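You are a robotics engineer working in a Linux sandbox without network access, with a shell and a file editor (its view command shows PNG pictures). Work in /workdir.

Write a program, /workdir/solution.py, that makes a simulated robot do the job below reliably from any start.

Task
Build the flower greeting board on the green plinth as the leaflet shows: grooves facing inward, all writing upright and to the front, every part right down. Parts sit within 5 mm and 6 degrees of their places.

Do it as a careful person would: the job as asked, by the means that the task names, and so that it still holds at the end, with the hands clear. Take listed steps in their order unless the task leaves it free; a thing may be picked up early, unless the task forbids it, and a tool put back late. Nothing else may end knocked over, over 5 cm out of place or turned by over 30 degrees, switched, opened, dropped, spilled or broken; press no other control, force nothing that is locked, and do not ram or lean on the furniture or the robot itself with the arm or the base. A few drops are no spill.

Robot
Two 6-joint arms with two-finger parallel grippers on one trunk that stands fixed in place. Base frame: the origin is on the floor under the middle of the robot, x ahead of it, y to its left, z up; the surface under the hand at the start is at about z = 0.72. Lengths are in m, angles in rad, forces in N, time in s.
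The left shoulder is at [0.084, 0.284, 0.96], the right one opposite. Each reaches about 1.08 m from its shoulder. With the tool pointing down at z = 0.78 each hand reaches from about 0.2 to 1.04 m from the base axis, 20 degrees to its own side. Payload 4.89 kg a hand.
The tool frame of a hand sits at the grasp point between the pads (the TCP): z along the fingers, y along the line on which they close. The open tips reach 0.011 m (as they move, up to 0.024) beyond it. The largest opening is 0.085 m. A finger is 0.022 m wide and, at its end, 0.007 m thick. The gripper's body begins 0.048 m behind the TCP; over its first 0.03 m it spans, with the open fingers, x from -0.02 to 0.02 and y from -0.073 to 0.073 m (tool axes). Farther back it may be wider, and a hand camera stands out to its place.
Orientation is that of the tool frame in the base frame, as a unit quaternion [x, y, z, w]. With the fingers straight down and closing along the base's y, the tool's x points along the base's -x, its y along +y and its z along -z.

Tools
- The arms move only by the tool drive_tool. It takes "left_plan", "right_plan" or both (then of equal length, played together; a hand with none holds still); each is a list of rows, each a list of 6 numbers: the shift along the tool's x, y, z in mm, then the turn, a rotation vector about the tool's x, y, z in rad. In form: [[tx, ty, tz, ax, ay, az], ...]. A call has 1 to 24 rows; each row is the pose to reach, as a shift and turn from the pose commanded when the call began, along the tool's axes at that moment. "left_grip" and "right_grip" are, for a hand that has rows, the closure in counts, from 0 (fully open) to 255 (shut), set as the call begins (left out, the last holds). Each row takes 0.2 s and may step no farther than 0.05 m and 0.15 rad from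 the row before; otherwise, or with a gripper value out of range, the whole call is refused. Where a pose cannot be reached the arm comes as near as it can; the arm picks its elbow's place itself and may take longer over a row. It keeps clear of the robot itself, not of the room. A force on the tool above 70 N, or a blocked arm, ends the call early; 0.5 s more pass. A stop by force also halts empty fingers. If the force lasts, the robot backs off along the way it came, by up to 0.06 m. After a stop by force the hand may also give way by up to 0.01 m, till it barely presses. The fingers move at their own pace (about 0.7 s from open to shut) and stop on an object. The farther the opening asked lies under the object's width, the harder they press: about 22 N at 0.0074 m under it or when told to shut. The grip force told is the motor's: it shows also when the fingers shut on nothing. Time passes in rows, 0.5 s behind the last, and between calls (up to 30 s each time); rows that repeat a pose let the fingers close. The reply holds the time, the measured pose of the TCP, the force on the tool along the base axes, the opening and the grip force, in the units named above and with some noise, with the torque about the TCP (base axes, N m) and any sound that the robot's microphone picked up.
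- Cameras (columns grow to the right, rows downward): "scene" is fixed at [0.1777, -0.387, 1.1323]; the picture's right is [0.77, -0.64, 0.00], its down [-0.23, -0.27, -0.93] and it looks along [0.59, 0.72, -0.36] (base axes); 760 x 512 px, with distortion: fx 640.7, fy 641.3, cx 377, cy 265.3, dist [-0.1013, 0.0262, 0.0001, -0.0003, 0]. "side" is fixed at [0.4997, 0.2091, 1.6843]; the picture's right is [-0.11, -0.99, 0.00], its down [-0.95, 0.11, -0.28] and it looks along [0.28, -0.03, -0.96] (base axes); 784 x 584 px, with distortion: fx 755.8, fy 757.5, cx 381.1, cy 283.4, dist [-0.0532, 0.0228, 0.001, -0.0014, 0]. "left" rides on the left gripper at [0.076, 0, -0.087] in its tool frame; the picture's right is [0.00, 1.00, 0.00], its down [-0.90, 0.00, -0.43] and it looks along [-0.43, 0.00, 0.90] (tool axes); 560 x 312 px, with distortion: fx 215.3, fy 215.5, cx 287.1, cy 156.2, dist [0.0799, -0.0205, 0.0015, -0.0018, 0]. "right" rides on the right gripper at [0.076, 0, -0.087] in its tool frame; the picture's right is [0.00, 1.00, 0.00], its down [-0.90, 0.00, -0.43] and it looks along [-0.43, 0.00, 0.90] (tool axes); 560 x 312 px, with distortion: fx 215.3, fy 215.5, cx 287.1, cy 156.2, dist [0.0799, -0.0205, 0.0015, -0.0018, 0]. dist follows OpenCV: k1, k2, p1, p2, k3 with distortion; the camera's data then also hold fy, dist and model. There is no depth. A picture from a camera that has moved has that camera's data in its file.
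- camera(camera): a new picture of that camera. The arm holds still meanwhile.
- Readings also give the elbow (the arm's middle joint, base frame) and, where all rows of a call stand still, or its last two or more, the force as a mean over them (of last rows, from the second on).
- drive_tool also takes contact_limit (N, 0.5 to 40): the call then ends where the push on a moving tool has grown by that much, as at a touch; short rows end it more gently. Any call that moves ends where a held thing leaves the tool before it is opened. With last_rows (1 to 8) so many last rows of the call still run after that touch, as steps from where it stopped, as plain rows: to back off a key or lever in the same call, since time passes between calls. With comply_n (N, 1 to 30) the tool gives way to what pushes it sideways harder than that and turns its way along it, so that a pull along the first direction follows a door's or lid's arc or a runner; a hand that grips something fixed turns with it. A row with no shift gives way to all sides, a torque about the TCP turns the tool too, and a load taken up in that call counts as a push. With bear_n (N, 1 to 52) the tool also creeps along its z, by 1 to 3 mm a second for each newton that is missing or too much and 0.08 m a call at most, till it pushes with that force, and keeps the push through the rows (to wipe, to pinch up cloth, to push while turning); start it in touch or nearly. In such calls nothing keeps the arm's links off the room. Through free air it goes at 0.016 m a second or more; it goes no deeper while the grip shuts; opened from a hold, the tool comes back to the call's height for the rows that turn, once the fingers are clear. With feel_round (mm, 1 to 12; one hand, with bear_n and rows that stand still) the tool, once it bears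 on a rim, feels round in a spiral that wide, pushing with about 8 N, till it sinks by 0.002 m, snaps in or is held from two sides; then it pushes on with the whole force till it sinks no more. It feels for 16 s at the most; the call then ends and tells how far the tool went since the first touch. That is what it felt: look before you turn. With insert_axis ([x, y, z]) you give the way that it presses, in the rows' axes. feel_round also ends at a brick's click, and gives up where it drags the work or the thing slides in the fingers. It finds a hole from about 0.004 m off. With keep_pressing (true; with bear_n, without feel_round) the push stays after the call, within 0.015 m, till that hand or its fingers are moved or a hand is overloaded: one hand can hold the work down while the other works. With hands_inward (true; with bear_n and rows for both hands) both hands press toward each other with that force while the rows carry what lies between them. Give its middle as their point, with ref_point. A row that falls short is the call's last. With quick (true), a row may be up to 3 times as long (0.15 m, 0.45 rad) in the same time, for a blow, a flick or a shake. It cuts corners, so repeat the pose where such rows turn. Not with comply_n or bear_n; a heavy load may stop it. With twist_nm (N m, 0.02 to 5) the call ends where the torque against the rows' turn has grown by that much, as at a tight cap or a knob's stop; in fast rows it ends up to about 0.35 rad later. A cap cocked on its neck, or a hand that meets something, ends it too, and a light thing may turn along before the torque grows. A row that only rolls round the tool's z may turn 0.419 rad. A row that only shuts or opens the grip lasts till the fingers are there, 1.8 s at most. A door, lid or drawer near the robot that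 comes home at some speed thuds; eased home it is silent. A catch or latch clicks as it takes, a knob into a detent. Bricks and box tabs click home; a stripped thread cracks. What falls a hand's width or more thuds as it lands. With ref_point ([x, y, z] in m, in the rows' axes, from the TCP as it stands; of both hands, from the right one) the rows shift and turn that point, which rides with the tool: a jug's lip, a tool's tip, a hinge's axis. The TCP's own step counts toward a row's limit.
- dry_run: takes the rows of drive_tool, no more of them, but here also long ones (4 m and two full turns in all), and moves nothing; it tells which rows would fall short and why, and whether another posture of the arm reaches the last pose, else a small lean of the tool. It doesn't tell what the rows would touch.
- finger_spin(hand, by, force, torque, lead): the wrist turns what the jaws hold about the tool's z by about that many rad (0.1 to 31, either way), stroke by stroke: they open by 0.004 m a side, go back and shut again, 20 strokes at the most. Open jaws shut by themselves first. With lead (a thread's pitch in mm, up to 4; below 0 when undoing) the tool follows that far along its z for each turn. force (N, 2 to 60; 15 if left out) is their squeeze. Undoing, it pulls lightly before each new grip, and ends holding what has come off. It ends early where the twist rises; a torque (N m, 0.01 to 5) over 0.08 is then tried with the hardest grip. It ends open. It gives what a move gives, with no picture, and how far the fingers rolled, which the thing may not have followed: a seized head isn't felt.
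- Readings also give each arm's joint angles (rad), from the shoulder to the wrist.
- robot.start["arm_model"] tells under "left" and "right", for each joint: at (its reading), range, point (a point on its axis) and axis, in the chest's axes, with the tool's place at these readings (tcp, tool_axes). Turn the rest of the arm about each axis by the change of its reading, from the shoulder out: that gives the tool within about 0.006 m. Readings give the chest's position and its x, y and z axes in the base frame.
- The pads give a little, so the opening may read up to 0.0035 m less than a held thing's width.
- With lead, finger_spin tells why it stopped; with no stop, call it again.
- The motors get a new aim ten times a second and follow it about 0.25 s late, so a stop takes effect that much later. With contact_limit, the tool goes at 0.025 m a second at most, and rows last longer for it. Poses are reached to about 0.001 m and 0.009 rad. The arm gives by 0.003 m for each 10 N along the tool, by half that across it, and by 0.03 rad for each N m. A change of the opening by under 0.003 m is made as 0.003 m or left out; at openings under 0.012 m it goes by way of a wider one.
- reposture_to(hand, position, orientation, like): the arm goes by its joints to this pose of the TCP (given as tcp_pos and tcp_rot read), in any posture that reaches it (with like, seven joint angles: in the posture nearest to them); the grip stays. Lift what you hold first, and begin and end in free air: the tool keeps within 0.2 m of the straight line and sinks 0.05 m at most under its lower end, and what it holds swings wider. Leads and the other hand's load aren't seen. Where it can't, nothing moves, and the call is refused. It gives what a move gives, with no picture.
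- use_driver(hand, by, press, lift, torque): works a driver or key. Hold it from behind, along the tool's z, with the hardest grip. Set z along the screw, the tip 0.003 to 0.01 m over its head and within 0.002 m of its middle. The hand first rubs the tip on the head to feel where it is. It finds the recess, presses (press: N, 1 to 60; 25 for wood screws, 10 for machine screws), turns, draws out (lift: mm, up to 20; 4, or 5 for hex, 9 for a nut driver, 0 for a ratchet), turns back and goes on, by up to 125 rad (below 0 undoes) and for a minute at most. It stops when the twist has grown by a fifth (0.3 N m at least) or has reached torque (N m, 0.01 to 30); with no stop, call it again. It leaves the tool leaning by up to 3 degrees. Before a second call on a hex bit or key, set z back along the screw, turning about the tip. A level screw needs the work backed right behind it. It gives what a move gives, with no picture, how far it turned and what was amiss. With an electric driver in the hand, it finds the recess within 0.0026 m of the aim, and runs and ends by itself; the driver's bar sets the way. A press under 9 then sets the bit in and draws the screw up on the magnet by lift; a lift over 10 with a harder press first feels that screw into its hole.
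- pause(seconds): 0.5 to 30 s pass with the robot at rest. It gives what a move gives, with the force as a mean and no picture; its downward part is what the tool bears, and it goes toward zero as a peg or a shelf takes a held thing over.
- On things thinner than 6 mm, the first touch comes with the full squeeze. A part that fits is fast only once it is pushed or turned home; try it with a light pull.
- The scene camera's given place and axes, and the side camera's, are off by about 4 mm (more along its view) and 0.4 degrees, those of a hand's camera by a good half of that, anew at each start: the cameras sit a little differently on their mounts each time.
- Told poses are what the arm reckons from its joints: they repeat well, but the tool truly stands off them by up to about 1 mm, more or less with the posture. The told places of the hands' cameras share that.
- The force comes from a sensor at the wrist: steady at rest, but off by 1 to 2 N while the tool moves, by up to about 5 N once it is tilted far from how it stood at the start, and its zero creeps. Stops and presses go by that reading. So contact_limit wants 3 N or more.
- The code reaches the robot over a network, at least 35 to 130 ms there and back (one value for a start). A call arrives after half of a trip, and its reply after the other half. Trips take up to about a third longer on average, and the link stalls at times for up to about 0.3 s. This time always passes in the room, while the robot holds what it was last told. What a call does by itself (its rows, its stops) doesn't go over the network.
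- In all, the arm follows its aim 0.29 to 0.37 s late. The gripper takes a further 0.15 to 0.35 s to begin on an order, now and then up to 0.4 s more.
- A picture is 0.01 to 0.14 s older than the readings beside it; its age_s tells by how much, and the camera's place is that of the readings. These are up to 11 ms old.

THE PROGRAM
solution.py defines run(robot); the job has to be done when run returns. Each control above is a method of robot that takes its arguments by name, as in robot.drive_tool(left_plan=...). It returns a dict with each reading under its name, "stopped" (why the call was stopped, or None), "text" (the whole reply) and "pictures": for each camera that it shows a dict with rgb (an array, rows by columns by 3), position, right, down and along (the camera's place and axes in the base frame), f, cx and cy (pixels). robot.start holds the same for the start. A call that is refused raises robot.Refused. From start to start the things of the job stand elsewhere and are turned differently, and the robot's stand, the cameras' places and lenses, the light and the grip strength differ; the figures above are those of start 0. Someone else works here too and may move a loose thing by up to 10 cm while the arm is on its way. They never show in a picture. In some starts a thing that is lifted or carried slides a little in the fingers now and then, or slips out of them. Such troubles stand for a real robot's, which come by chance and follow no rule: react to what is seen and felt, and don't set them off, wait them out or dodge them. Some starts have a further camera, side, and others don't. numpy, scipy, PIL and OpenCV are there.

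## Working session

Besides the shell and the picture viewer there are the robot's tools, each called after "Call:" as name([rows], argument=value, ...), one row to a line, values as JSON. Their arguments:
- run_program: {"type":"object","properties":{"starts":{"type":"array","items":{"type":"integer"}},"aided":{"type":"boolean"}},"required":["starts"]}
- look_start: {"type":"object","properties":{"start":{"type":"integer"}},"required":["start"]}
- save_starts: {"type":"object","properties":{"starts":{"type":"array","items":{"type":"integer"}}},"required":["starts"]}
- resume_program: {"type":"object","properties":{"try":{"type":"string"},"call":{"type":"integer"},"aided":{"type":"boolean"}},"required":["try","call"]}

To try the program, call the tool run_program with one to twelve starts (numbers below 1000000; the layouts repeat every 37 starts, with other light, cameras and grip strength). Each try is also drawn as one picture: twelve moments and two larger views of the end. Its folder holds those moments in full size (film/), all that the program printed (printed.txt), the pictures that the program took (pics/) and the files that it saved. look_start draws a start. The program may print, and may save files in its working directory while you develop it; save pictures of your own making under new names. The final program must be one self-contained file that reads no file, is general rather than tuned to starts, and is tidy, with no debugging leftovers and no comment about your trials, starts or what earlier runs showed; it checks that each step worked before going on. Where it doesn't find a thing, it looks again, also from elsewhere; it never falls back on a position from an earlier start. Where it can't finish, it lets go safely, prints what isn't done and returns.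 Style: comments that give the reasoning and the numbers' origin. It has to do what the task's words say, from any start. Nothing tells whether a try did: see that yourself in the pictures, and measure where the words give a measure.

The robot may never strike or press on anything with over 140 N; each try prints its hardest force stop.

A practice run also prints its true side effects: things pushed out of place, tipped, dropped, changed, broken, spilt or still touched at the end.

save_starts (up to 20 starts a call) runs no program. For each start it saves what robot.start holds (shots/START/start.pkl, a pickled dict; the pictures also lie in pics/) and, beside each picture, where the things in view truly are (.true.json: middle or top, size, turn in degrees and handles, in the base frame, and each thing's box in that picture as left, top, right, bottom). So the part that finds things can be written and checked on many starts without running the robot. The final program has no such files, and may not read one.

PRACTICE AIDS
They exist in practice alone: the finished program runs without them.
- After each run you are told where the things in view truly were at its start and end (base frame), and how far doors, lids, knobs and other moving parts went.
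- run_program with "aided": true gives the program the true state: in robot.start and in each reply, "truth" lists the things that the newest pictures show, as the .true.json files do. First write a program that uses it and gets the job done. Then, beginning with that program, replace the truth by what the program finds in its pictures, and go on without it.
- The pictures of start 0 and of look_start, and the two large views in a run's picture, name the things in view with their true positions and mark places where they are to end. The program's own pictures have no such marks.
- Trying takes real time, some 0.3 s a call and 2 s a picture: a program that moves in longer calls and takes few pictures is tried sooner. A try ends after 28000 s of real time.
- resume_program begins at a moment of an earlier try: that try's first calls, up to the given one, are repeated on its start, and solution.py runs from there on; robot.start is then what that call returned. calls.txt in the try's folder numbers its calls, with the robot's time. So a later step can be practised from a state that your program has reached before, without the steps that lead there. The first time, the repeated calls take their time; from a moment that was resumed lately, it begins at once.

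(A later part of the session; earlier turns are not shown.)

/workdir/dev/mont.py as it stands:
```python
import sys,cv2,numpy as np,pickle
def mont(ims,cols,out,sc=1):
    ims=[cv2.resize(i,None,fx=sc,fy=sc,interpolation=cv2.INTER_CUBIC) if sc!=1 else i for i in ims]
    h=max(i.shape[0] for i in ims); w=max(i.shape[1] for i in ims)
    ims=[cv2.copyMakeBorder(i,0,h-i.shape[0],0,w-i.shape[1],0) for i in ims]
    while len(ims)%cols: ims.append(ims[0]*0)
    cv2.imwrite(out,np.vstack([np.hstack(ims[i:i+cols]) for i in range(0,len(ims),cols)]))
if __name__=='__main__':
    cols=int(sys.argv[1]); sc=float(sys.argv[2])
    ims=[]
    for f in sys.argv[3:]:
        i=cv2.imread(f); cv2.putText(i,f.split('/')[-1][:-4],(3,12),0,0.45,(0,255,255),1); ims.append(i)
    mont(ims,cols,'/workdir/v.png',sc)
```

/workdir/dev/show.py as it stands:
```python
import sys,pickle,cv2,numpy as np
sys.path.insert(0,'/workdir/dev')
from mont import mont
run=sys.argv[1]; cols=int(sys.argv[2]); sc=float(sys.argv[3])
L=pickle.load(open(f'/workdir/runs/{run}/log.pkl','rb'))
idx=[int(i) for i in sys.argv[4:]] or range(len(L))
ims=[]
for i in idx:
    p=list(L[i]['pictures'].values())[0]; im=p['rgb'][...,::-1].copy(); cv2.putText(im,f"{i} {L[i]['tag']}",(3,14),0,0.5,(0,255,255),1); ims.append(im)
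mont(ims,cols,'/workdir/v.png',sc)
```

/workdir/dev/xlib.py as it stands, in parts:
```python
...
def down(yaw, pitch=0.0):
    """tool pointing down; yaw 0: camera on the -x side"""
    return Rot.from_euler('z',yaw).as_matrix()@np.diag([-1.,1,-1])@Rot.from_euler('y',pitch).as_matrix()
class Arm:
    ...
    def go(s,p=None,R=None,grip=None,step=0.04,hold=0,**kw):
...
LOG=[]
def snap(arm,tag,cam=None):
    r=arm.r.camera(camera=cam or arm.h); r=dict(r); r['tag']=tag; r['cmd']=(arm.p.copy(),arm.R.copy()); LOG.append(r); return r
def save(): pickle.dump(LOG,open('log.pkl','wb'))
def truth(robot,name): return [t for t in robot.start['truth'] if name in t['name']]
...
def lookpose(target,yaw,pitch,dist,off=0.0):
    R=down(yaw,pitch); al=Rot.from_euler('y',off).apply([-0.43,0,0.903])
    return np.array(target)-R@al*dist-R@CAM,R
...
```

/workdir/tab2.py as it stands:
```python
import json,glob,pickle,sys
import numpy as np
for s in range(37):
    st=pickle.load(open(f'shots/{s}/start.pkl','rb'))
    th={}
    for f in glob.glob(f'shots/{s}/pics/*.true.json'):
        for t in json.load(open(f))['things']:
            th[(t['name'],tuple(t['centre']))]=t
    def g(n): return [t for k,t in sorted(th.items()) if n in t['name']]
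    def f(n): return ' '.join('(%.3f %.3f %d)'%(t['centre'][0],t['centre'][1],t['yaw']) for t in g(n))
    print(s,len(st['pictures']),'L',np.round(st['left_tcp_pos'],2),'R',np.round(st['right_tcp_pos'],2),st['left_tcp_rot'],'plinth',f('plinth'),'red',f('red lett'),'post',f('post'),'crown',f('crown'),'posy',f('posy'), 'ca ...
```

View /workdir/v.png

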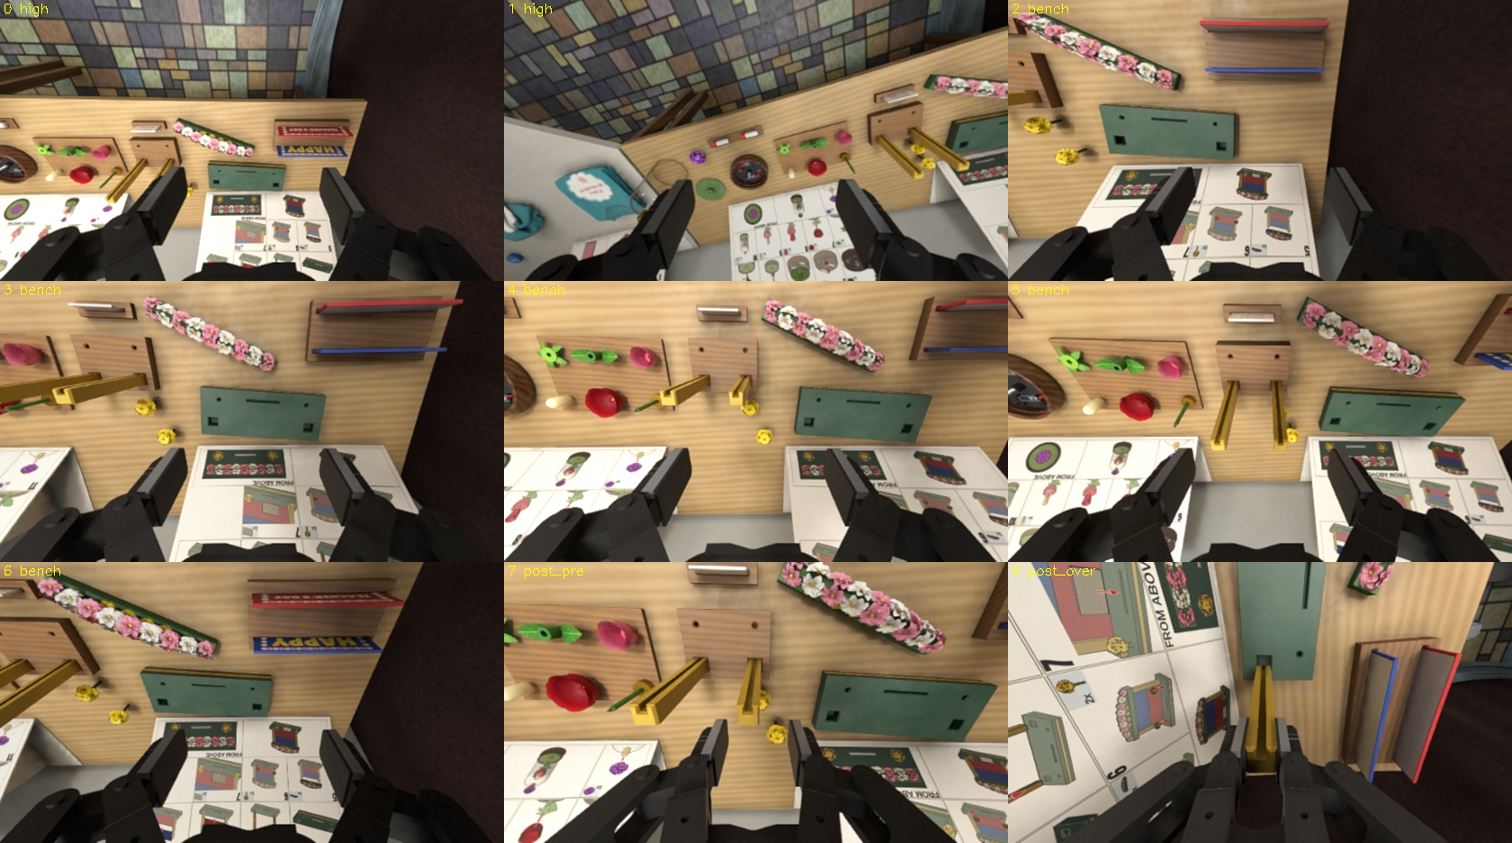

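```bash
cd /workdir && python tab2.py | head -40; python - <<'EOF'
import pickle
for r in ['003_start0','005_start0']:
    L=pickle.load(open(f'/workdir/runs/{r}/log.pkl','rb'))
    print(r,[(i,l['tag'],list(l['pictures'])[0][0]) for i,l in enumerate(L)])
EOF
python dev/show.py 005_start0 3 0.9 21 22 23 24 31 32 33 34 36
```

```text
0 4 L [0.5  0.36 1.01] R [ 0.55 -0.1   1.  ] [0.0, 1.0, 0.0, 0.0] plinth (0.760 0.220 -86) red (0.618 0.405 -90) post (0.735 -0.095 -180) (0.735 -0.015 -180) crown (0.650 0.127 86) posy (0.802 0.005 -14) (0.868 -0.002 -126) card (0.620 -0.055 -90)
1 4 L [0.74 0.32 0.97] R [ 0.66 -0.25  1.05] [0.0, 1.0, 0.0, 0.0] plinth (0.833 0.124 -92) red (0.668 0.355 -90) post (0.785 -0.145 -180) (0.785 -0.065 -180) crown (0.697 0.096 -105) posy (0.856 -0.063 -177) (0.963 -0.087 89) card (0.670 -0.105 -90)
2 4 L [0.67 0.4  0.99] R [ 0.54 -0.16  1.06] [0.0, 1.0, 0.0, 0.0] plinth (0.814 0.177 -88) red (0.618 0.355 -90) post (0.735 -0.145 -180) (0.735 -0.065 -180) crown (0.664 0.085 -102) posy (0.791 -0.029 90) (0.832 -0.145 97) card (0.620 -0.105 -90)
3 4 L [0.59 0.32 1.02] R [ 0.55 -0.12  1.02] [0.0, 1.0, 0.0, 0.001] plinth (0.789 0.151 -90) red (0.618 0.355 -90) post (0.735 -0.145 -180) (0.735 -0.065 -180) crown (0.634 0.076 106) posy (0.841 -0.101 46) (0.909 -0.047 65) card (0.620 -0.105 -90)
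4 4 L [0.56 0.28 0.97] R [ 0.68 -0.2   1.  ] [0.0, 1.0, 0.0, 0.0] plinth (0.856 0.216 -94) red (0.668 0.405 -90) post (0.785 -0.095 -180) (0.785 -0.015 -180) crown (0.709 0.129 -113) posy (0.835 -0.008 162) (0.898 0.022 -16) card (0.670 -0.055 -90)
5 4 L [0.51 0.32 1.05] R [ 0.62 -0.19  0.97] [0.0, 1.0, 0.0, 0.0] plinth (0.851 0.136 -80) red (0.668 0.355 -90) post (0.785 -0.145 -180) (0.785 -0.065 -180) crown (0.659 0.103 95) posy (0.734 0.034 114) (0.883 -0.188 79) card (0.670 -0.105 -90)
6 4 L [0.54 0.57 1.01] R [0.55 0.08 1.  ] [0.0, 1.0, 0.0, 0.0] plinth (0.454 0.648 -36) red (0.221 0.653 -45) post (0.601 0.438 -135) (0.658 0.382 -135) crown (0.389 0.480 -48) posy (0.528 0.285 79) (0.561 0.509 43) card (0.548 0.329 -45)
7 4 L [0.58 0.3  1.02] R [ 0.52 -0.2   1.01] [-0.001, 1.0, 0.0, -0.001] plinth (0.810 0.137 -95) red (0.618 0.355 -90) post (0.735 -0.145 -180) (0.735 -0.065 -180) crown (0.622 0.118 -88) posy (0.621 -0.206 -45) (0.845 -0.042 -35) card (0.620 -0.105 -90)
8 4 L [0.55 0.23 0.97] R [ 0.52 -0.21  1.07] [0.0, 1.0, 0.0, 0.0] plinth (0.810 0.113 -87) red (0.618 0.355 -90) post (0.735 -0.145 -180) (0.735 -0.065 -180) crown (0.600 0.097 -82) posy (0.624 -0.247 -7) (0.688 0.031 45) card (0.620 -0.105 -90)
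9 4 L [0.56 0.06 1.06] R [ 0.57 -0.38  1.04] [0.0, 1.0, 0.0, 0.0] plinth (0.842 -0.274 -144) red (0.900 0.027 -135) post (0.629 -0.410 135) (0.686 -0.353 135) crown (0.694 -0.147 -135) posy (0.565 -0.254 171) (0.737 -0.202 85) card (0.576 -0.300 -135)
10 4 L [0.56 0.05 1.06] R [ 0.57 -0.42  1.06] [-0.001, 1.0, 0.0, -0.001] plinth (0.886 -0.212 -137) red (0.900 0.027 -135) post (0.629 -0.410 135) (0.686 -0.353 135) crown (0.731 -0.185 -123) posy (0.656 -0.150 33) (0.756 -0.370 -13) card (0.576 -0.300 -135)
11 4 L [0.57 0.26 0.99] R [ 0.53 -0.18  0.99] [0.0, 1.0, 0.0, 0.0] plinth (0.817 0.123 -84) red (0.668 0.355 -90) post (0.785 -0.145 -180) (0.785 -0.065 -180) crown (0.675 0.099 -77) posy (0.898 -0.152 132) (0.951 -0.039 169) card (0.670 -0.105 -90)
12 4 L [0.62 0.37 1.02] R [ 0.55 -0.13  0.97] [0.0, 1.0, 0.0, 0.0] plinth (0.762 0.210 -87) red (0.618 0.405 -90) post (0.735 -0.095 -180) (0.735 -0.015 -180) crown (0.635 0.155 -99) posy (0.637 -0.142 93) (0.899 -0.017 59) card (0.620 -0.055 -90)
13 4 L [0.58 0.32 1.05] R [ 0.58 -0.25  0.97] [0.0, 1.0, 0.0, 0.0] plinth (0.786 0.159 -106) red (0.618 0.355 -90) post (0.735 -0.145 -180) (0.735 -0.065 -180) crown (0.590 0.112 -92) posy (0.600 -0.234 105) (0.927 -0.036 139) card (0.620 -0.105 -90)
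14 4 L [0.58 0.24 1.02] R [ 0.53 -0.18  1.01] [0.0, 1.0, 0.0, 0.0] plinth (0.770 0.164 -99) red (0.618 0.355 -90) post (0.735 -0.145 -180) (0.735 -0.065 -180) crown (0.629 0.116 -90) posy (0.803 -0.083 57) (0.809 -0.171 -100) card (0.620 -0.105 -90)
15 4 L [0.52 0.41 1.05] R [ 0.54 -0.13  0.97] [0.0, 1.0, 0.0, 0.0] plinth (0.834 0.260 -97) red (0.668 0.455 -90) post (0.785 -0.045 -180) (0.785 0.035 -180) crown (0.730 0.207 -88) posy (0.621 0.010 -171) (0.905 -0.043 -118) card (0.670 -0.005 -90)
16 4 L [0.51 0.23 1.05] R [ 0.61 -0.22  1.  ] [0.0, 1.0, 0.0, 0.0] plinth (0.800 0.153 -97) red (0.618 0.355 -90) post (0.735 -0.145 -180) (0.735 -0.065 -180) crown (0.591 0.097 -86) posy (0.596 -0.242 118) (0.696 0.109 18) card (0.620 -0.105 -90)
17 4 L [0.55 0.26 1.01] R [ 0.52 -0.21  0.99] [-0.003, 1.0, -0.001, 0.001] plinth (0.767 0.129 -83) red (0.618 0.355 -90) post (0.735 -0.145 -180) (0.735 -0.065 -180) crown (0.625 0.081 85) posy (0.684 -0.188 -113) (0.853 -0.054 -13) card (0.620 -0.105 -90)
18 4 L [0.53 0.38 0.98] R [ 0.56 -0.08  1.06] [0.0, 1.0, 0.0, 0.0] plinth (0.852 0.175 -93) red (0.668 0.405 -90) post (0.785 -0.095 -180) (0.785 -0.015 -180) crown (0.670 0.150 -90) posy (0.623 0.072 93) (0.747 0.130 154) card (0.670 -0.055 -90)
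19 4 L [0.57 0.28 1.04] R [ 0.69 -0.26  0.97] [0.0, 1.0, 0.0, 0.0] plinth (0.818 0.099 -97) red (0.668 0.355 -90) post (0.785 -0.145 -180) (0.785 -0.065 -180) crown (0.677 0.094 81) posy (0.631 -0.149 -23) (0.894 -0.146 -122) card (0.670 -0.105 -90)
20 4 L [0.5  0.33 1.07] R [ 0.54 -0.15  1.03] [0.0, 1.0, 0.0, 0.0] plinth (0.838 0.168 -89) red (0.668 0.355 -90) post (0.785 -0.145 -180) (0.785 -0.065 -180) crown (0.653 0.094 -96) posy (0.721 0.079 -53) (0.915 -0.044 -139) card (0.670 -0.105 -90)
21 4 L [0.55 0.34 0.97] R [ 0.54 -0.15  1.01] [0.0, 1.0, 0.0, 0.0] plinth (0.810 0.161 -86) red (0.618 0.405 -90) post (0.735 -0.095 -180) (0.735 -0.015 -180) crown (0.602 0.128 -87) posy (0.699 0.129 -123) (0.700 0.044 -164) card (0.620 -0.055 -90)
22 4 L [0.55 0.31 1.04] R [ 0.61 -0.12  1.01] [0.0, 1.0, 0.001, -0.001] plinth (0.847 0.204 -98) red (0.668 0.405 -90) post (0.785 -0.095 -180) (0.785 -0.015 -180) crown (0.622 0.334 92) posy (0.712 0.066 107) (0.960 0.017 177) card (0.670 -0.055 -90)
23 4 L [ 0.56 -0.02  1.03] R [ 0.33 -0.5   1.02] [0.0, 1.0, 0.0, 0.0] plinth (0.656 -0.453 59) red (0.653 -0.221 -135) post (0.382 -0.657 135) (0.439 -0.601 135) crown (0.444 -0.413 -133) posy (0.415 -0.537 114) (0.522 -0.593 177) card (0.329 -0.548 -135)
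24 4 L [0.56 0.3  1.03] R [ 0.52 -0.21  1.02] [0.0, 1.0, 0.0, -0.001] plinth (0.751 0.162 -83) red (0.618 0.405 -90) post (0.735 -0.095 -180) (0.735 -0.015 -180) crown (0.603 0.148 -94) posy (0.613 -0.149 -2) (0.831 -0.120 -93) card (0.620 -0.055 -90)
25 4 L [0.65 0.25 1.01] R [ 0.59 -0.22  1.03] [0.0, 1.0, -0.001, 0.001] plinth (0.844 0.155 -103) red (0.668 0.355 -90) post (0.785 -0.145 -180) (0.785 -0.065 -180) crown (0.679 0.117 -60) posy (0.735 -0.170 14) (0.863 -0.122 -116) card (0.670 -0.105 -90)
26 4 L [0.63 0.4  1.04] R [ 0.54 -0.16  1.06] [0.0, 1.0, 0.0, 0.0] plinth (0.789 0.167 -95) red (0.618 0.355 -90) post (0.735 -0.145 -180) (0.735 -0.065 -180) crown (0.590 0.123 -80) posy (0.672 0.168 121) (0.675 -0.026 57) card (0.620 -0.105 -90)
27 4 L [0.53 0.31 1.03] R [ 0.63 -0.24  1.04] [-0.001, 1.0, 0.0, 0.0] plinth (0.774 0.180 -84) red (0.618 0.355 -90) post (0.735 -0.145 -180) (0.735 -0.065 -180) crown (0.635 0.125 -86) posy (0.586 -0.207 -27) (0.827 -0.050 -45) card (0.620 -0.105 -90)
28 4 L [0.65 0.42 1.06] R [ 0.67 -0.27  1.04] [0.0, 1.0, 0.0, -0.001] plinth (0.792 0.104 -86) red (0.618 0.355 -90) post (0.735 -0.145 -180) (0.735 -0.065 -180) crown (0.622 0.109 -86) posy (0.686 0.148 -37) (0.871 -0.095 -37) card (0.620 -0.105 -90)
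29 4 L [0.53 0.44 0.99] R [ 0.56 -0.06  1.06] [0.0, 1.0, 0.001, 0.0] plinth (0.797 0.325 96) red (0.618 0.455 -90) post (0.735 -0.045 -180) (0.735 0.035 -180) crown (0.640 0.201 -98) posy (0.782 -0.023 47) (0.828 0.116 124) card (0.620 -0.005 -90)
30 4 L [0.54 0.42 1.02] R [ 0.54 -0.14  1.07] [0.0, 1.0, 0.0, 0.0] plinth (0.785 0.207 -94) red (0.618 0.355 -90) post (0.735 -0.145 -180) (0.735 -0.065 -180) crown (0.589 0.106 -92) posy (0.679 0.161 86) (0.759 0.028 -34) card (0.620 -0.105 -90)
31 4 L [0.63 0.43 1.07] R [ 0.53 -0.19  1.06] [0.0, 1.0, 0.0, 0.0] plinth (0.793 0.139 -81) red (0.618 0.355 -90) post (0.735 -0.145 -180) (0.735 -0.065 -180) crown (0.615 0.106 95) posy (0.682 0.134 -17) (0.876 -0.079 -69) card (0.620 -0.105 -90)
32 4 L [ 0.56 -0.02  1.01] R [ 0.21 -0.91  1.05] [-0.001, 1.0, 0.0, 0.0] plinth (0.648 -0.469 -131) red (0.653 -0.221 -135) post (0.382 -0.657 135) (0.439 -0.601 135) crown (0.448 -0.409 -145) posy (0.467 -0.752 18) (0.510 -0.452 33) card (0.329 -0.548 -135)
33 4 L [0.59 0.32 1.03] R [ 0.71 -0.19  0.97] [0.0, 1.0, 0.0, 0.0] plinth (0.827 0.224 -84) red (0.668 0.455 -90) post (0.785 -0.045 -180) (0.785 0.035 -180) crown (0.690 0.197 87) posy (0.831 -0.090 95) (0.913 0.043 -11) card (0.670 -0.005 -90)
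34 4 L [0.55 0.23 0.98] R [ 0.71 -0.26  0.98] [0.0, 1.0, 0.0, 0.0] plinth (0.781 0.162 -100) red (0.618 0.355 -90) post (0.735 -0.145 -180) (0.735 -0.065 -180) crown (0.644 0.124 -96) posy (0.817 -0.018 -133) (0.898 -0.151 -173) card (0.620 -0.105 -90)
35 4 L [ 0.47 -0.08  1.  ] R [ 0.38 -0.46  0.99] [0.0, 1.0, 0.0, 0.0] plinth (0.589 -0.532 50) red (0.653 -0.221 -135) post (0.382 -0.657 135) (0.439 -0.601 135) crown (0.470 -0.371 50) posy (0.246 -0.624 -43) (0.458 -0.510 28) card (0.329 -0.548 -135)
36 4 L [0.55 0.37 1.03] R [ 0.58 -0.17  1.04] [0.0, 1.0, -0.001, 0.0] plinth (0.825 0.180 -95) red (0.668 0.355 -90) post (0.785 -0.145 -180) (0.785 -0.065 -180) crown (0.643 0.084 -85) posy (0.634 -0.069 -88) (0.773 0.001 33) card (0.670 -0.105 -90)
003_start0 [(0, 'high', 'l'), (1, 'pl', 'l'), (2, 'pl', 'l'), (3, 'pl', 'l'), (4, 'pl', 'l'), (5, 'pl', 'l'), (6, 'crown', 'l'), (7, 'post', 'l'), (8, 'post', 'l'), (9, 'card', 'l'), (10, 'rack', 'l'), (11, 'tilt', 'l'), (12, 'scene', 's')]
005_start0 [(0, 'pl', 'l'), (1, 'post', 'l'), (2, 'postheld', 'l'), (3, 'postover', 'l'), (4, 'postin', 'l'), (5, 'post', 'l'), (6, 'postheld', 'l'), (7, 'postover', 'l'), (8, 'postin', 'l'), (9, 'red', 'l'), (10, 'redheld', 'l'), (11, 'redover', 'l'), (12, 'redin', 'l'), (13, 'blue', 'l'), (14, 'blueheld', 'l'), (15, 'blueover', 'l'), (16, 'bluein', 'l'), (17, 'crown', 'l'), (18, 'crownheld', 'l'), (19, 'crownover', 'l'), (20, 'crownin', 'l'), (21, 'posy', 'l'), (22, 'posy', 'l'), (23, 'posyheld', 'l'), (24, 'posyover', 'l'), (25, 'posyin', 'l'), (26, 'posy', 'l'), (27, 'posy', 'l'), (28, 'posyheld', 'l'), (29, 'posyover', 'l'), (30, 'posyin', 'l'), (31, 'card', 'l'), (32, 'card', 'l'), (33, 'cardheld', 'l'), (34, 'cardover', 'l'), (35, 'cardin', 'l'), (36, 'end', 'l')]
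```

View /workdir/v.png

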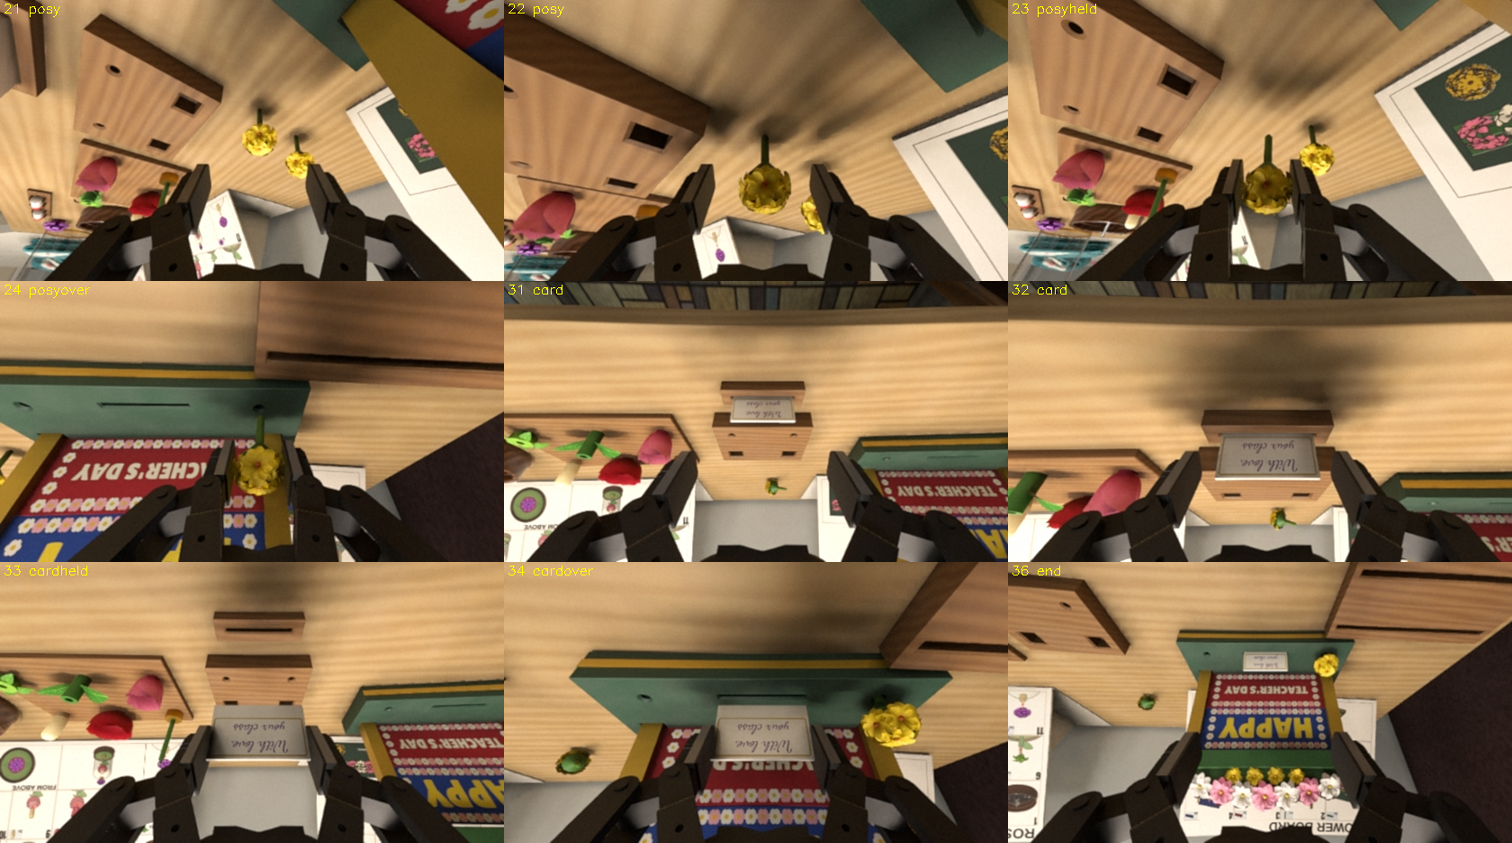

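```bash
cd /workdir && cat dev/xlib.py > solution.py && cat >> solution.py <<'EOF'
def run(robot):
    LOG.clear()
    L=Arm(robot,'left'); R=Arm(robot,'right')
    def sn(a,tag):
        a.go(hold=1); r=snap(a,tag); r['read']={k:v for k,v in a.last.items() if k not in('truth','pictures')}; return r
    R.go([0.45,-0.35,1.1]); p,Q=lookpose([0.55,0.08,0.90],np.pi/2,-1.15,0.2); R.go([0.5,-0.25,1.0],Q)
    t=truth(robot,'post')[0]['centre']; t2=truth(robot,'post')[1]['centre']; t=max(t,t2,key=lambda c:c[1])
    L.go([0.5,0.36,1.08]); L.go([t[0],t[1],1.0],grip=130); L.go([t[0],t[1],0.891]); L.go(grip=255,hold=4); L.go([t[0],t[1],1.06]); L.go([0.55,0.08,1.06])
    p,Q=lookpose([0.55,0.08,0.91],np.pi/2,-1.4,0.14); R.go(p,Q)
    for y in (0,-np.pi/2,-np.pi*0.75,np.pi/2):
        L.go(R=down(y)) if abs(y-np.pi/2)>0.1 else (L.go(R=down(0)),L.go(R=down(y))); L.go(hold=1); sn(R,'postfoot')
    L.go(R=down(0)); R.go([0.5,-0.25,1.0],Q)
    L.go([t[0],t[1],1.0]); L.go([t[0],t[1],0.93]); L.go([t[0],t[1],0.891],step=0.005,contact_limit=8); L.go(grip=0,hold=3); L.go([t[0],t[1],1.05])
    t=max(truth(robot,'posy'),key=lambda t:t['centre'][0])['centre']
    L.go([t[0],t[1],0.95],down(0),grip=60); L.go([t[0],t[1],0.768]); L.go(grip=255,hold=4); L.go([t[0],t[1],1.0]); L.go([0.55,0.08,0.95])
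    p,Q=lookpose([0.55,0.08,0.935],np.pi/2,-1.125,0.16); R.go(p,Q)
    for y in (np.pi/2,np.pi/4,0):
        L.go(R=down(y)); L.go(hold=1); sn(R,'posy'); 
    R.go([0.5,-0.25,1.0],Q); L.go([t[0],t[1],1.0]); L.go([t[0],t[1],0.7685]); L.go(grip=60,hold=4); L.go([t[0],t[1],1.0]); sn(L,'back')
    t=truth(robot,'card')[0]['centre']; L.go([t[0],t[1],1.0],grip=0); L.go([t[0],t[1],0.768]); L.go(grip=85,hold=3); L.go([t[0],t[1],0.95]); L.go([0.55,0.08,0.95])
    R.go(p,Q)
    for y in (np.pi/2,0,-np.pi/2):
        L.go(R=down(y)); L.go(hold=1); sn(R,'card')
    save()
EOF
```

```text
(no output)
```

Call:
run_program(starts=[0], aided=true)

```text
start 0: the program ran to its end; ended at 123 s after 76 calls; force stops 1, the hardest at 78 N; side effects: none; picture: runs/007_start0/film.png
truly, at the start (base frame, m): green plinth middle [0.76, 0.22, 0.734], turned -86.0 degrees; red lettered panel middle [0.618, 0.405, 0.759], turned -90.0 degrees; blue lettered panel middle [0.682, 0.405, 0.759], turned -90.0 degrees; gold grooved post middle [0.735, -0.015, 0.812], turned -180.0 degrees; yellow posy middle [0.802, 0.005, 0.748], turned -14.0 degrees; gold grooved post middle [0.735, -0.095, 0.812], turned -180.0 degrees; yellow posy middle [0.868, -0.002, 0.748], turned -126.0 degrees; pink flower crown middle [0.65, 0.127, 0.751], turned 86.0 degrees; white name card middle [0.62, -0.055, 0.745], turned -90.0 degrees; narrow pink petal cup middle [0.695, -0.192, 0.749], turned -90.0 degrees; sleeve with two leaves middle [0.695, -0.275, 0.747], turned -90.0 degrees; stem with a brass nut middle [0.777, -0.192, 0.772], turned -90.0 degrees; wide red petal cup middle [0.777, -0.28, 0.747], turned -90.0 degrees; pale green calyx middle [0.695, -0.362, 0.738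], turned -90.0 degrees; cream light bud middle [0.777, -0.36, 0.752], turned -90.0 degrees; white battery with a red end middle [0.62, -0.445, 0.733], turned -90.0 degrees
truly, at the end (base frame, m): green plinth middle [0.76, 0.22, 0.734], turned -86.0 degrees; red lettered panel middle [0.618, 0.405, 0.759], turned -90.0 degrees; blue lettered panel middle [0.682, 0.405, 0.759], turned -90.0 degrees; gold grooved post middle [0.729, -0.015, 0.813], turned 180.0 degrees; yellow posy middle [0.802, 0.005, 0.748], turned -14.0 degrees; gold grooved post middle [0.735, -0.095, 0.812], turned -180.0 degrees; yellow posy middle [0.976, -0.042, 0.736], turned -119.0 degrees; pink flower crown middle [0.65, 0.127, 0.751], turned 86.0 degrees; white name card middle [0.62, -0.055, 0.745], turned -90.0 degrees; narrow pink petal cup middle [0.695, -0.192, 0.749], turned -90.0 degrees; stem with a brass nut middle [0.777, -0.192, 0.772], turned -90.0 degrees; sleeve with two leaves middle [0.695, -0.275, 0.747], turned -90.0 degrees
stopped stopped in row 9 (left hand): the force on the tool passed its limit at 78 N (the readings are from after the stop) (hand on the other arm); the commanded pose is now the measured one
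```

```bash
cd /workdir && python - <<'EOF'
import pickle,cv2,sys
sys.path.insert(0,'dev')
from mont import mont
L=pickle.load(open('runs/007_start0/log.pkl','rb'))
ims=[]
for i,l in enumerate(L):
    p=list(l['pictures'].values())[0]; im=p['rgb'][40:270,190:390,::-1].copy(); im=cv2.resize(im,None,fx=1.6,fy=1.6,interpolation=cv2.INTER_CUBIC); cv2.putText(im,f"{i} {l['tag']}",(3,14),0,0.5,(0,255,255),1); ims.append(im)
    print(i,l['read']['left_finger_gap'],end=' ')
mont(ims[:7]+ims[8:],5,'v.png')
EOF
```

```text
0 0.018 1 0.018 2 0.018 3 0.018 4 0.0 5 0.0 6 0.0 7 0.0651 8 0.0572 9 0.0572 10 0.0532 
```

View /workdir/v.png

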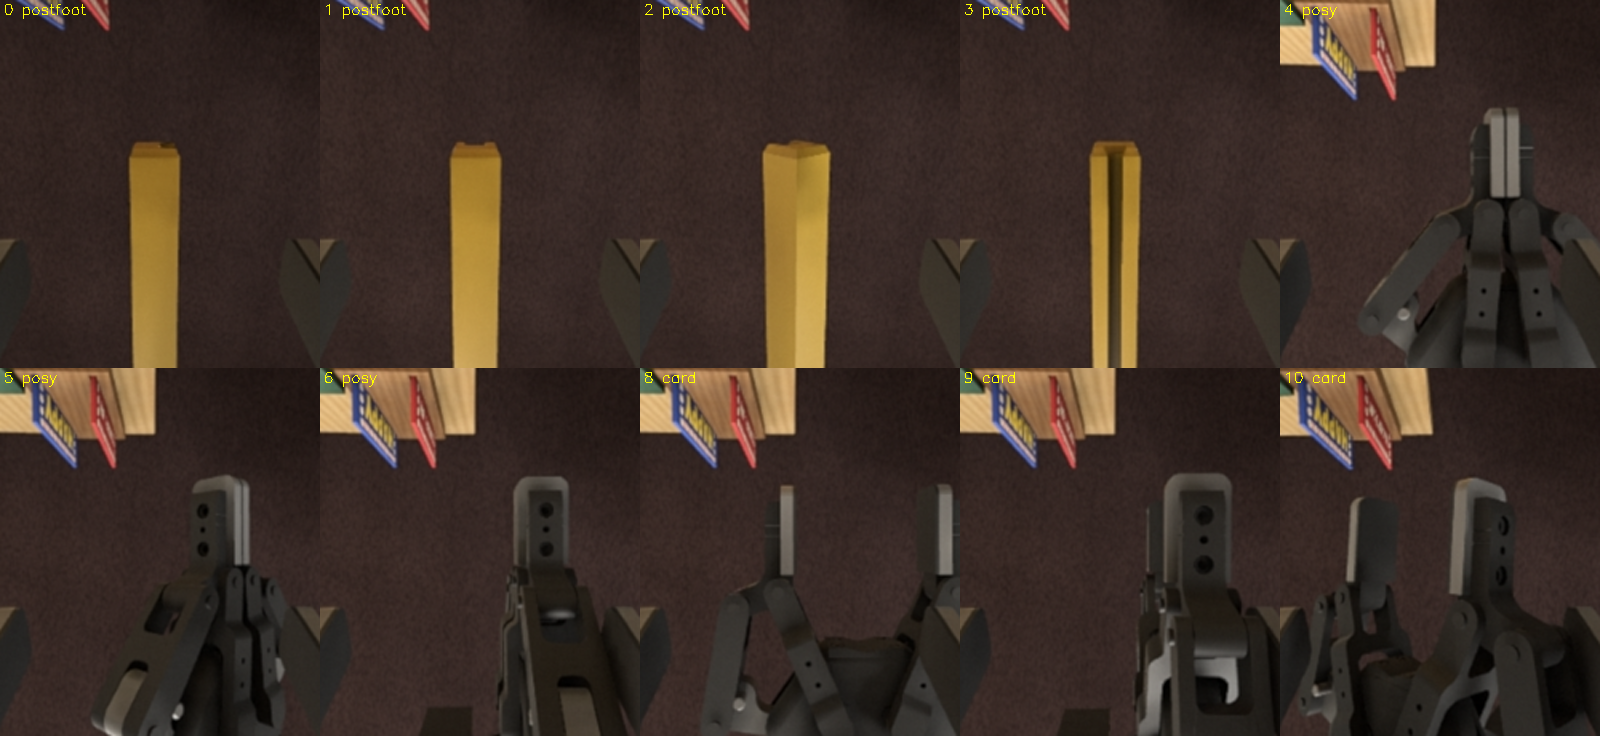

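```bash
cd /workdir && sed -n '28,70p' runs/007_start0/calls.txt | cut -c1-230; python - <<'EOF'
import pickle
L=pickle.load(open('/workdir/runs/007_start0/log.pkl','rb'))
for i in (0,3,4,7,8):
    print(i,[(t['name'][-5:],t['centre'],t['tilt']) for t in L[i]['truth'] if any(k in t['name'] for k in('posy','post','card'))],L[i]['read']['left_tcp_pos'])
EOF
```

```text
28 47.5 s drive_tool
29 49.4 s drive_tool
30 50.5 s drive_tool
31 52.8 s drive_tool
32 55.3 s drive_tool
33 56.8 s drive_tool
34 58.5 s drive_tool
35 60.2 s drive_tool
36 62.7 s drive_tool
37 64.6 s drive_tool
38 67.2 s drive_tool
39 69.5 s drive_tool
40 72.7 s drive_tool
41 73.8 s drive_tool
42 74.9 s drive_tool
43 74.9 s camera
44 76.8 s drive_tool
45 77.9 s drive_tool
46 79.0 s drive_tool
47 79.1 s camera
48 81.0 s drive_tool
49 82.1 s drive_tool
50 83.2 s drive_tool
51 83.2 s camera
52 85.5 s drive_tool
53 88.2 s drive_tool
54 90.1 s drive_tool
55 92.6 s drive_tool
56 94.5 s drive_tool
57 95.6 s drive_tool
58 95.7 s camera
59 97.8 s drive_tool
60 99.8 s drive_tool
61 101.8 s drive_tool
62 103.6 s drive_tool
63 105.1 s drive_tool
64 107.4 s drive_tool
65 110.5 s drive_tool
66 111.6 s drive_tool
67 112.7 s drive_tool
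68 112.7 s camera
69 115.8 s drive_tool
70 116.9 s drive_tool
0 [(' post', [0.55, 0.08, 0.982], 0), (' posy', [0.802, 0.005, 0.748], 0), (' post', [0.735, -0.095, 0.812], 0), (' posy', [0.868, -0.002, 0.748], 0), (' card', [0.62, -0.055, 0.745], 0)] [0.55, 0.0801, 1.0604]
3 [(' post', [0.55, 0.08, 0.981], 0), (' posy', [0.802, 0.005, 0.748], 0), (' post', [0.735, -0.095, 0.812], 0), (' posy', [0.868, -0.002, 0.748], 0), (' card', [0.62, -0.055, 0.745], 0)] [0.5504, 0.0802, 1.0602]
4 [(' post', [0.735, -0.015, 0.812], 0), (' posy', [0.802, 0.005, 0.748], 0), (' post', [0.735, -0.095, 0.812], 0), (' posy', [0.976, -0.042, 0.736], 86), (' card', [0.62, -0.055, 0.745], 0)] [0.5211, 0.0785, 0.9275]
7 [(' post', [0.729, -0.015, 0.813], 4), (' posy', [0.802, 0.005, 0.748], 0), (' post', [0.735, -0.095, 0.812], 0), (' posy', [0.976, -0.042, 0.736], 86), (' card', [0.62, -0.055, 0.745], 0)] [0.8388, -0.0029, 0.9802]
8 [(' post', [0.729, -0.015, 0.813], 4), (' posy', [0.802, 0.005, 0.748], 0), (' post', [0.735, -0.095, 0.812], 0), (' posy', [0.976, -0.042, 0.736], 86), (' card', [0.62, -0.055, 0.745], 0)] [0.5209, 0.0783, 0.927]
```

View /workdir/runs/007_start0/film.png

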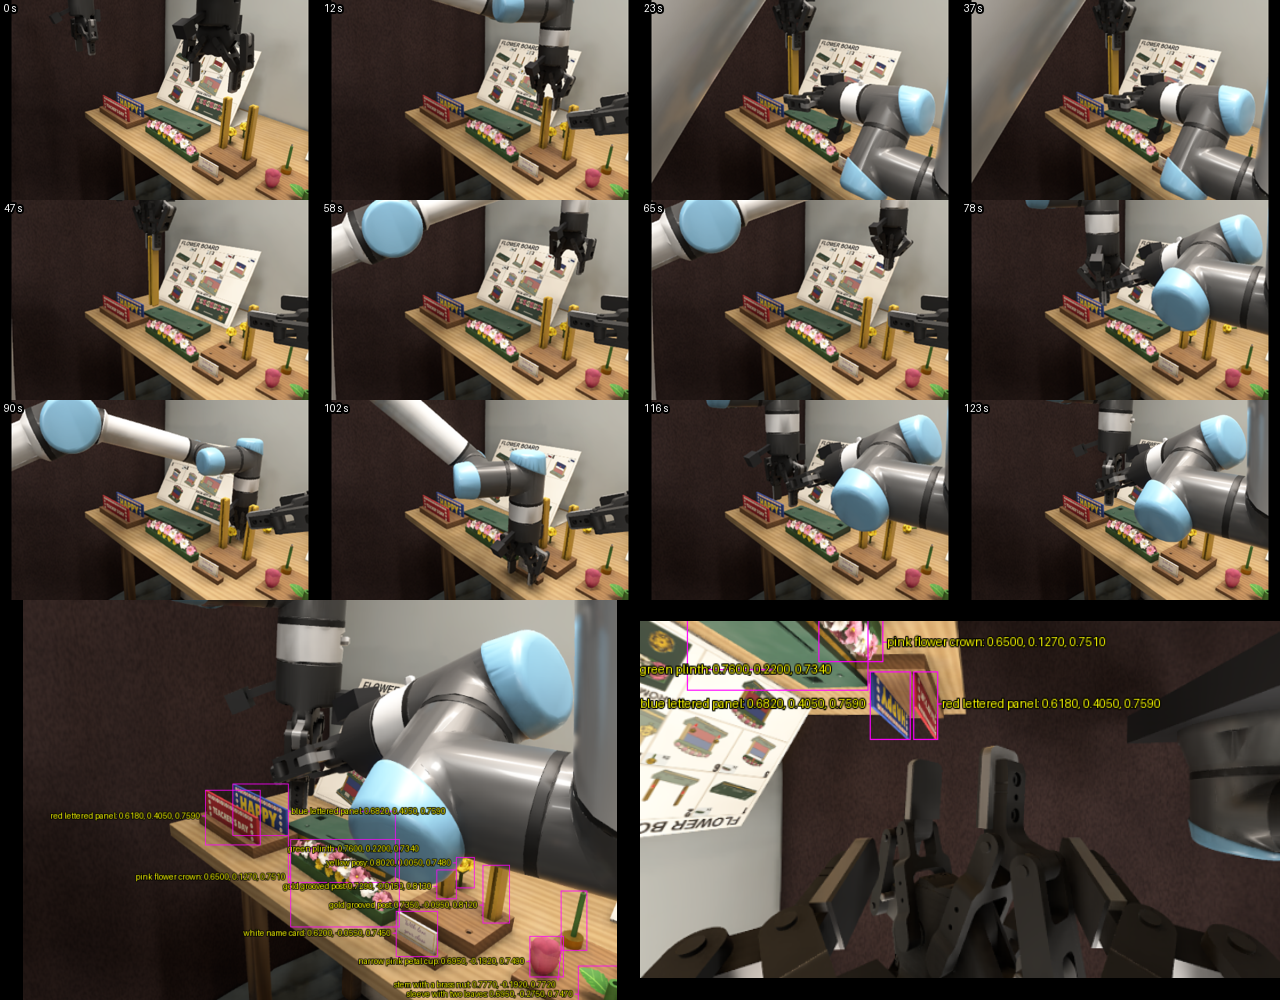

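```bash
cd /workdir
python - <<'EOF'
import pickle,sys,cv2,numpy as np
sys.path.insert(0,'dev')
from cam import *; from mont import mont
L=pickle.load(open('runs/005_start0/log.pkl','rb')); L3=pickle.load(open('runs/003_start0/log.pkl','rb')); L4=pickle.load(open('runs/004_start0/log.pkl','rb'))
def crop(l,x0,y0,w,h,s):
    p=list(l['pictures'].values())[0]; return cv2.resize(p['rgb'][y0:y0+h,x0:x0+w,::-1],None,fx=s,fy=s,interpolation=cv2.INTER_CUBIC)
ims=[crop(L[22],230,130,120,120,3.4),crop(L[24],230,125,120,120,3.4),crop(L[30],230,105,120,120,3.4),crop(L[34],40,180,80,80,5.1)]
mont(ims,4,'v1.png')
ims=[crop(l,10,0,540,270,1.0) for l in (L3[6],L4[18],L4[20],L4[22],L[17],L[19])]
mont(ims,3,'v2.png')
a,b=cv2.imread('v1.png'),cv2.imread('v2.png'); cv2.imwrite('v.png',np.vstack([a[:,:1620],b]))
EOF
```

```text
(no output)
```

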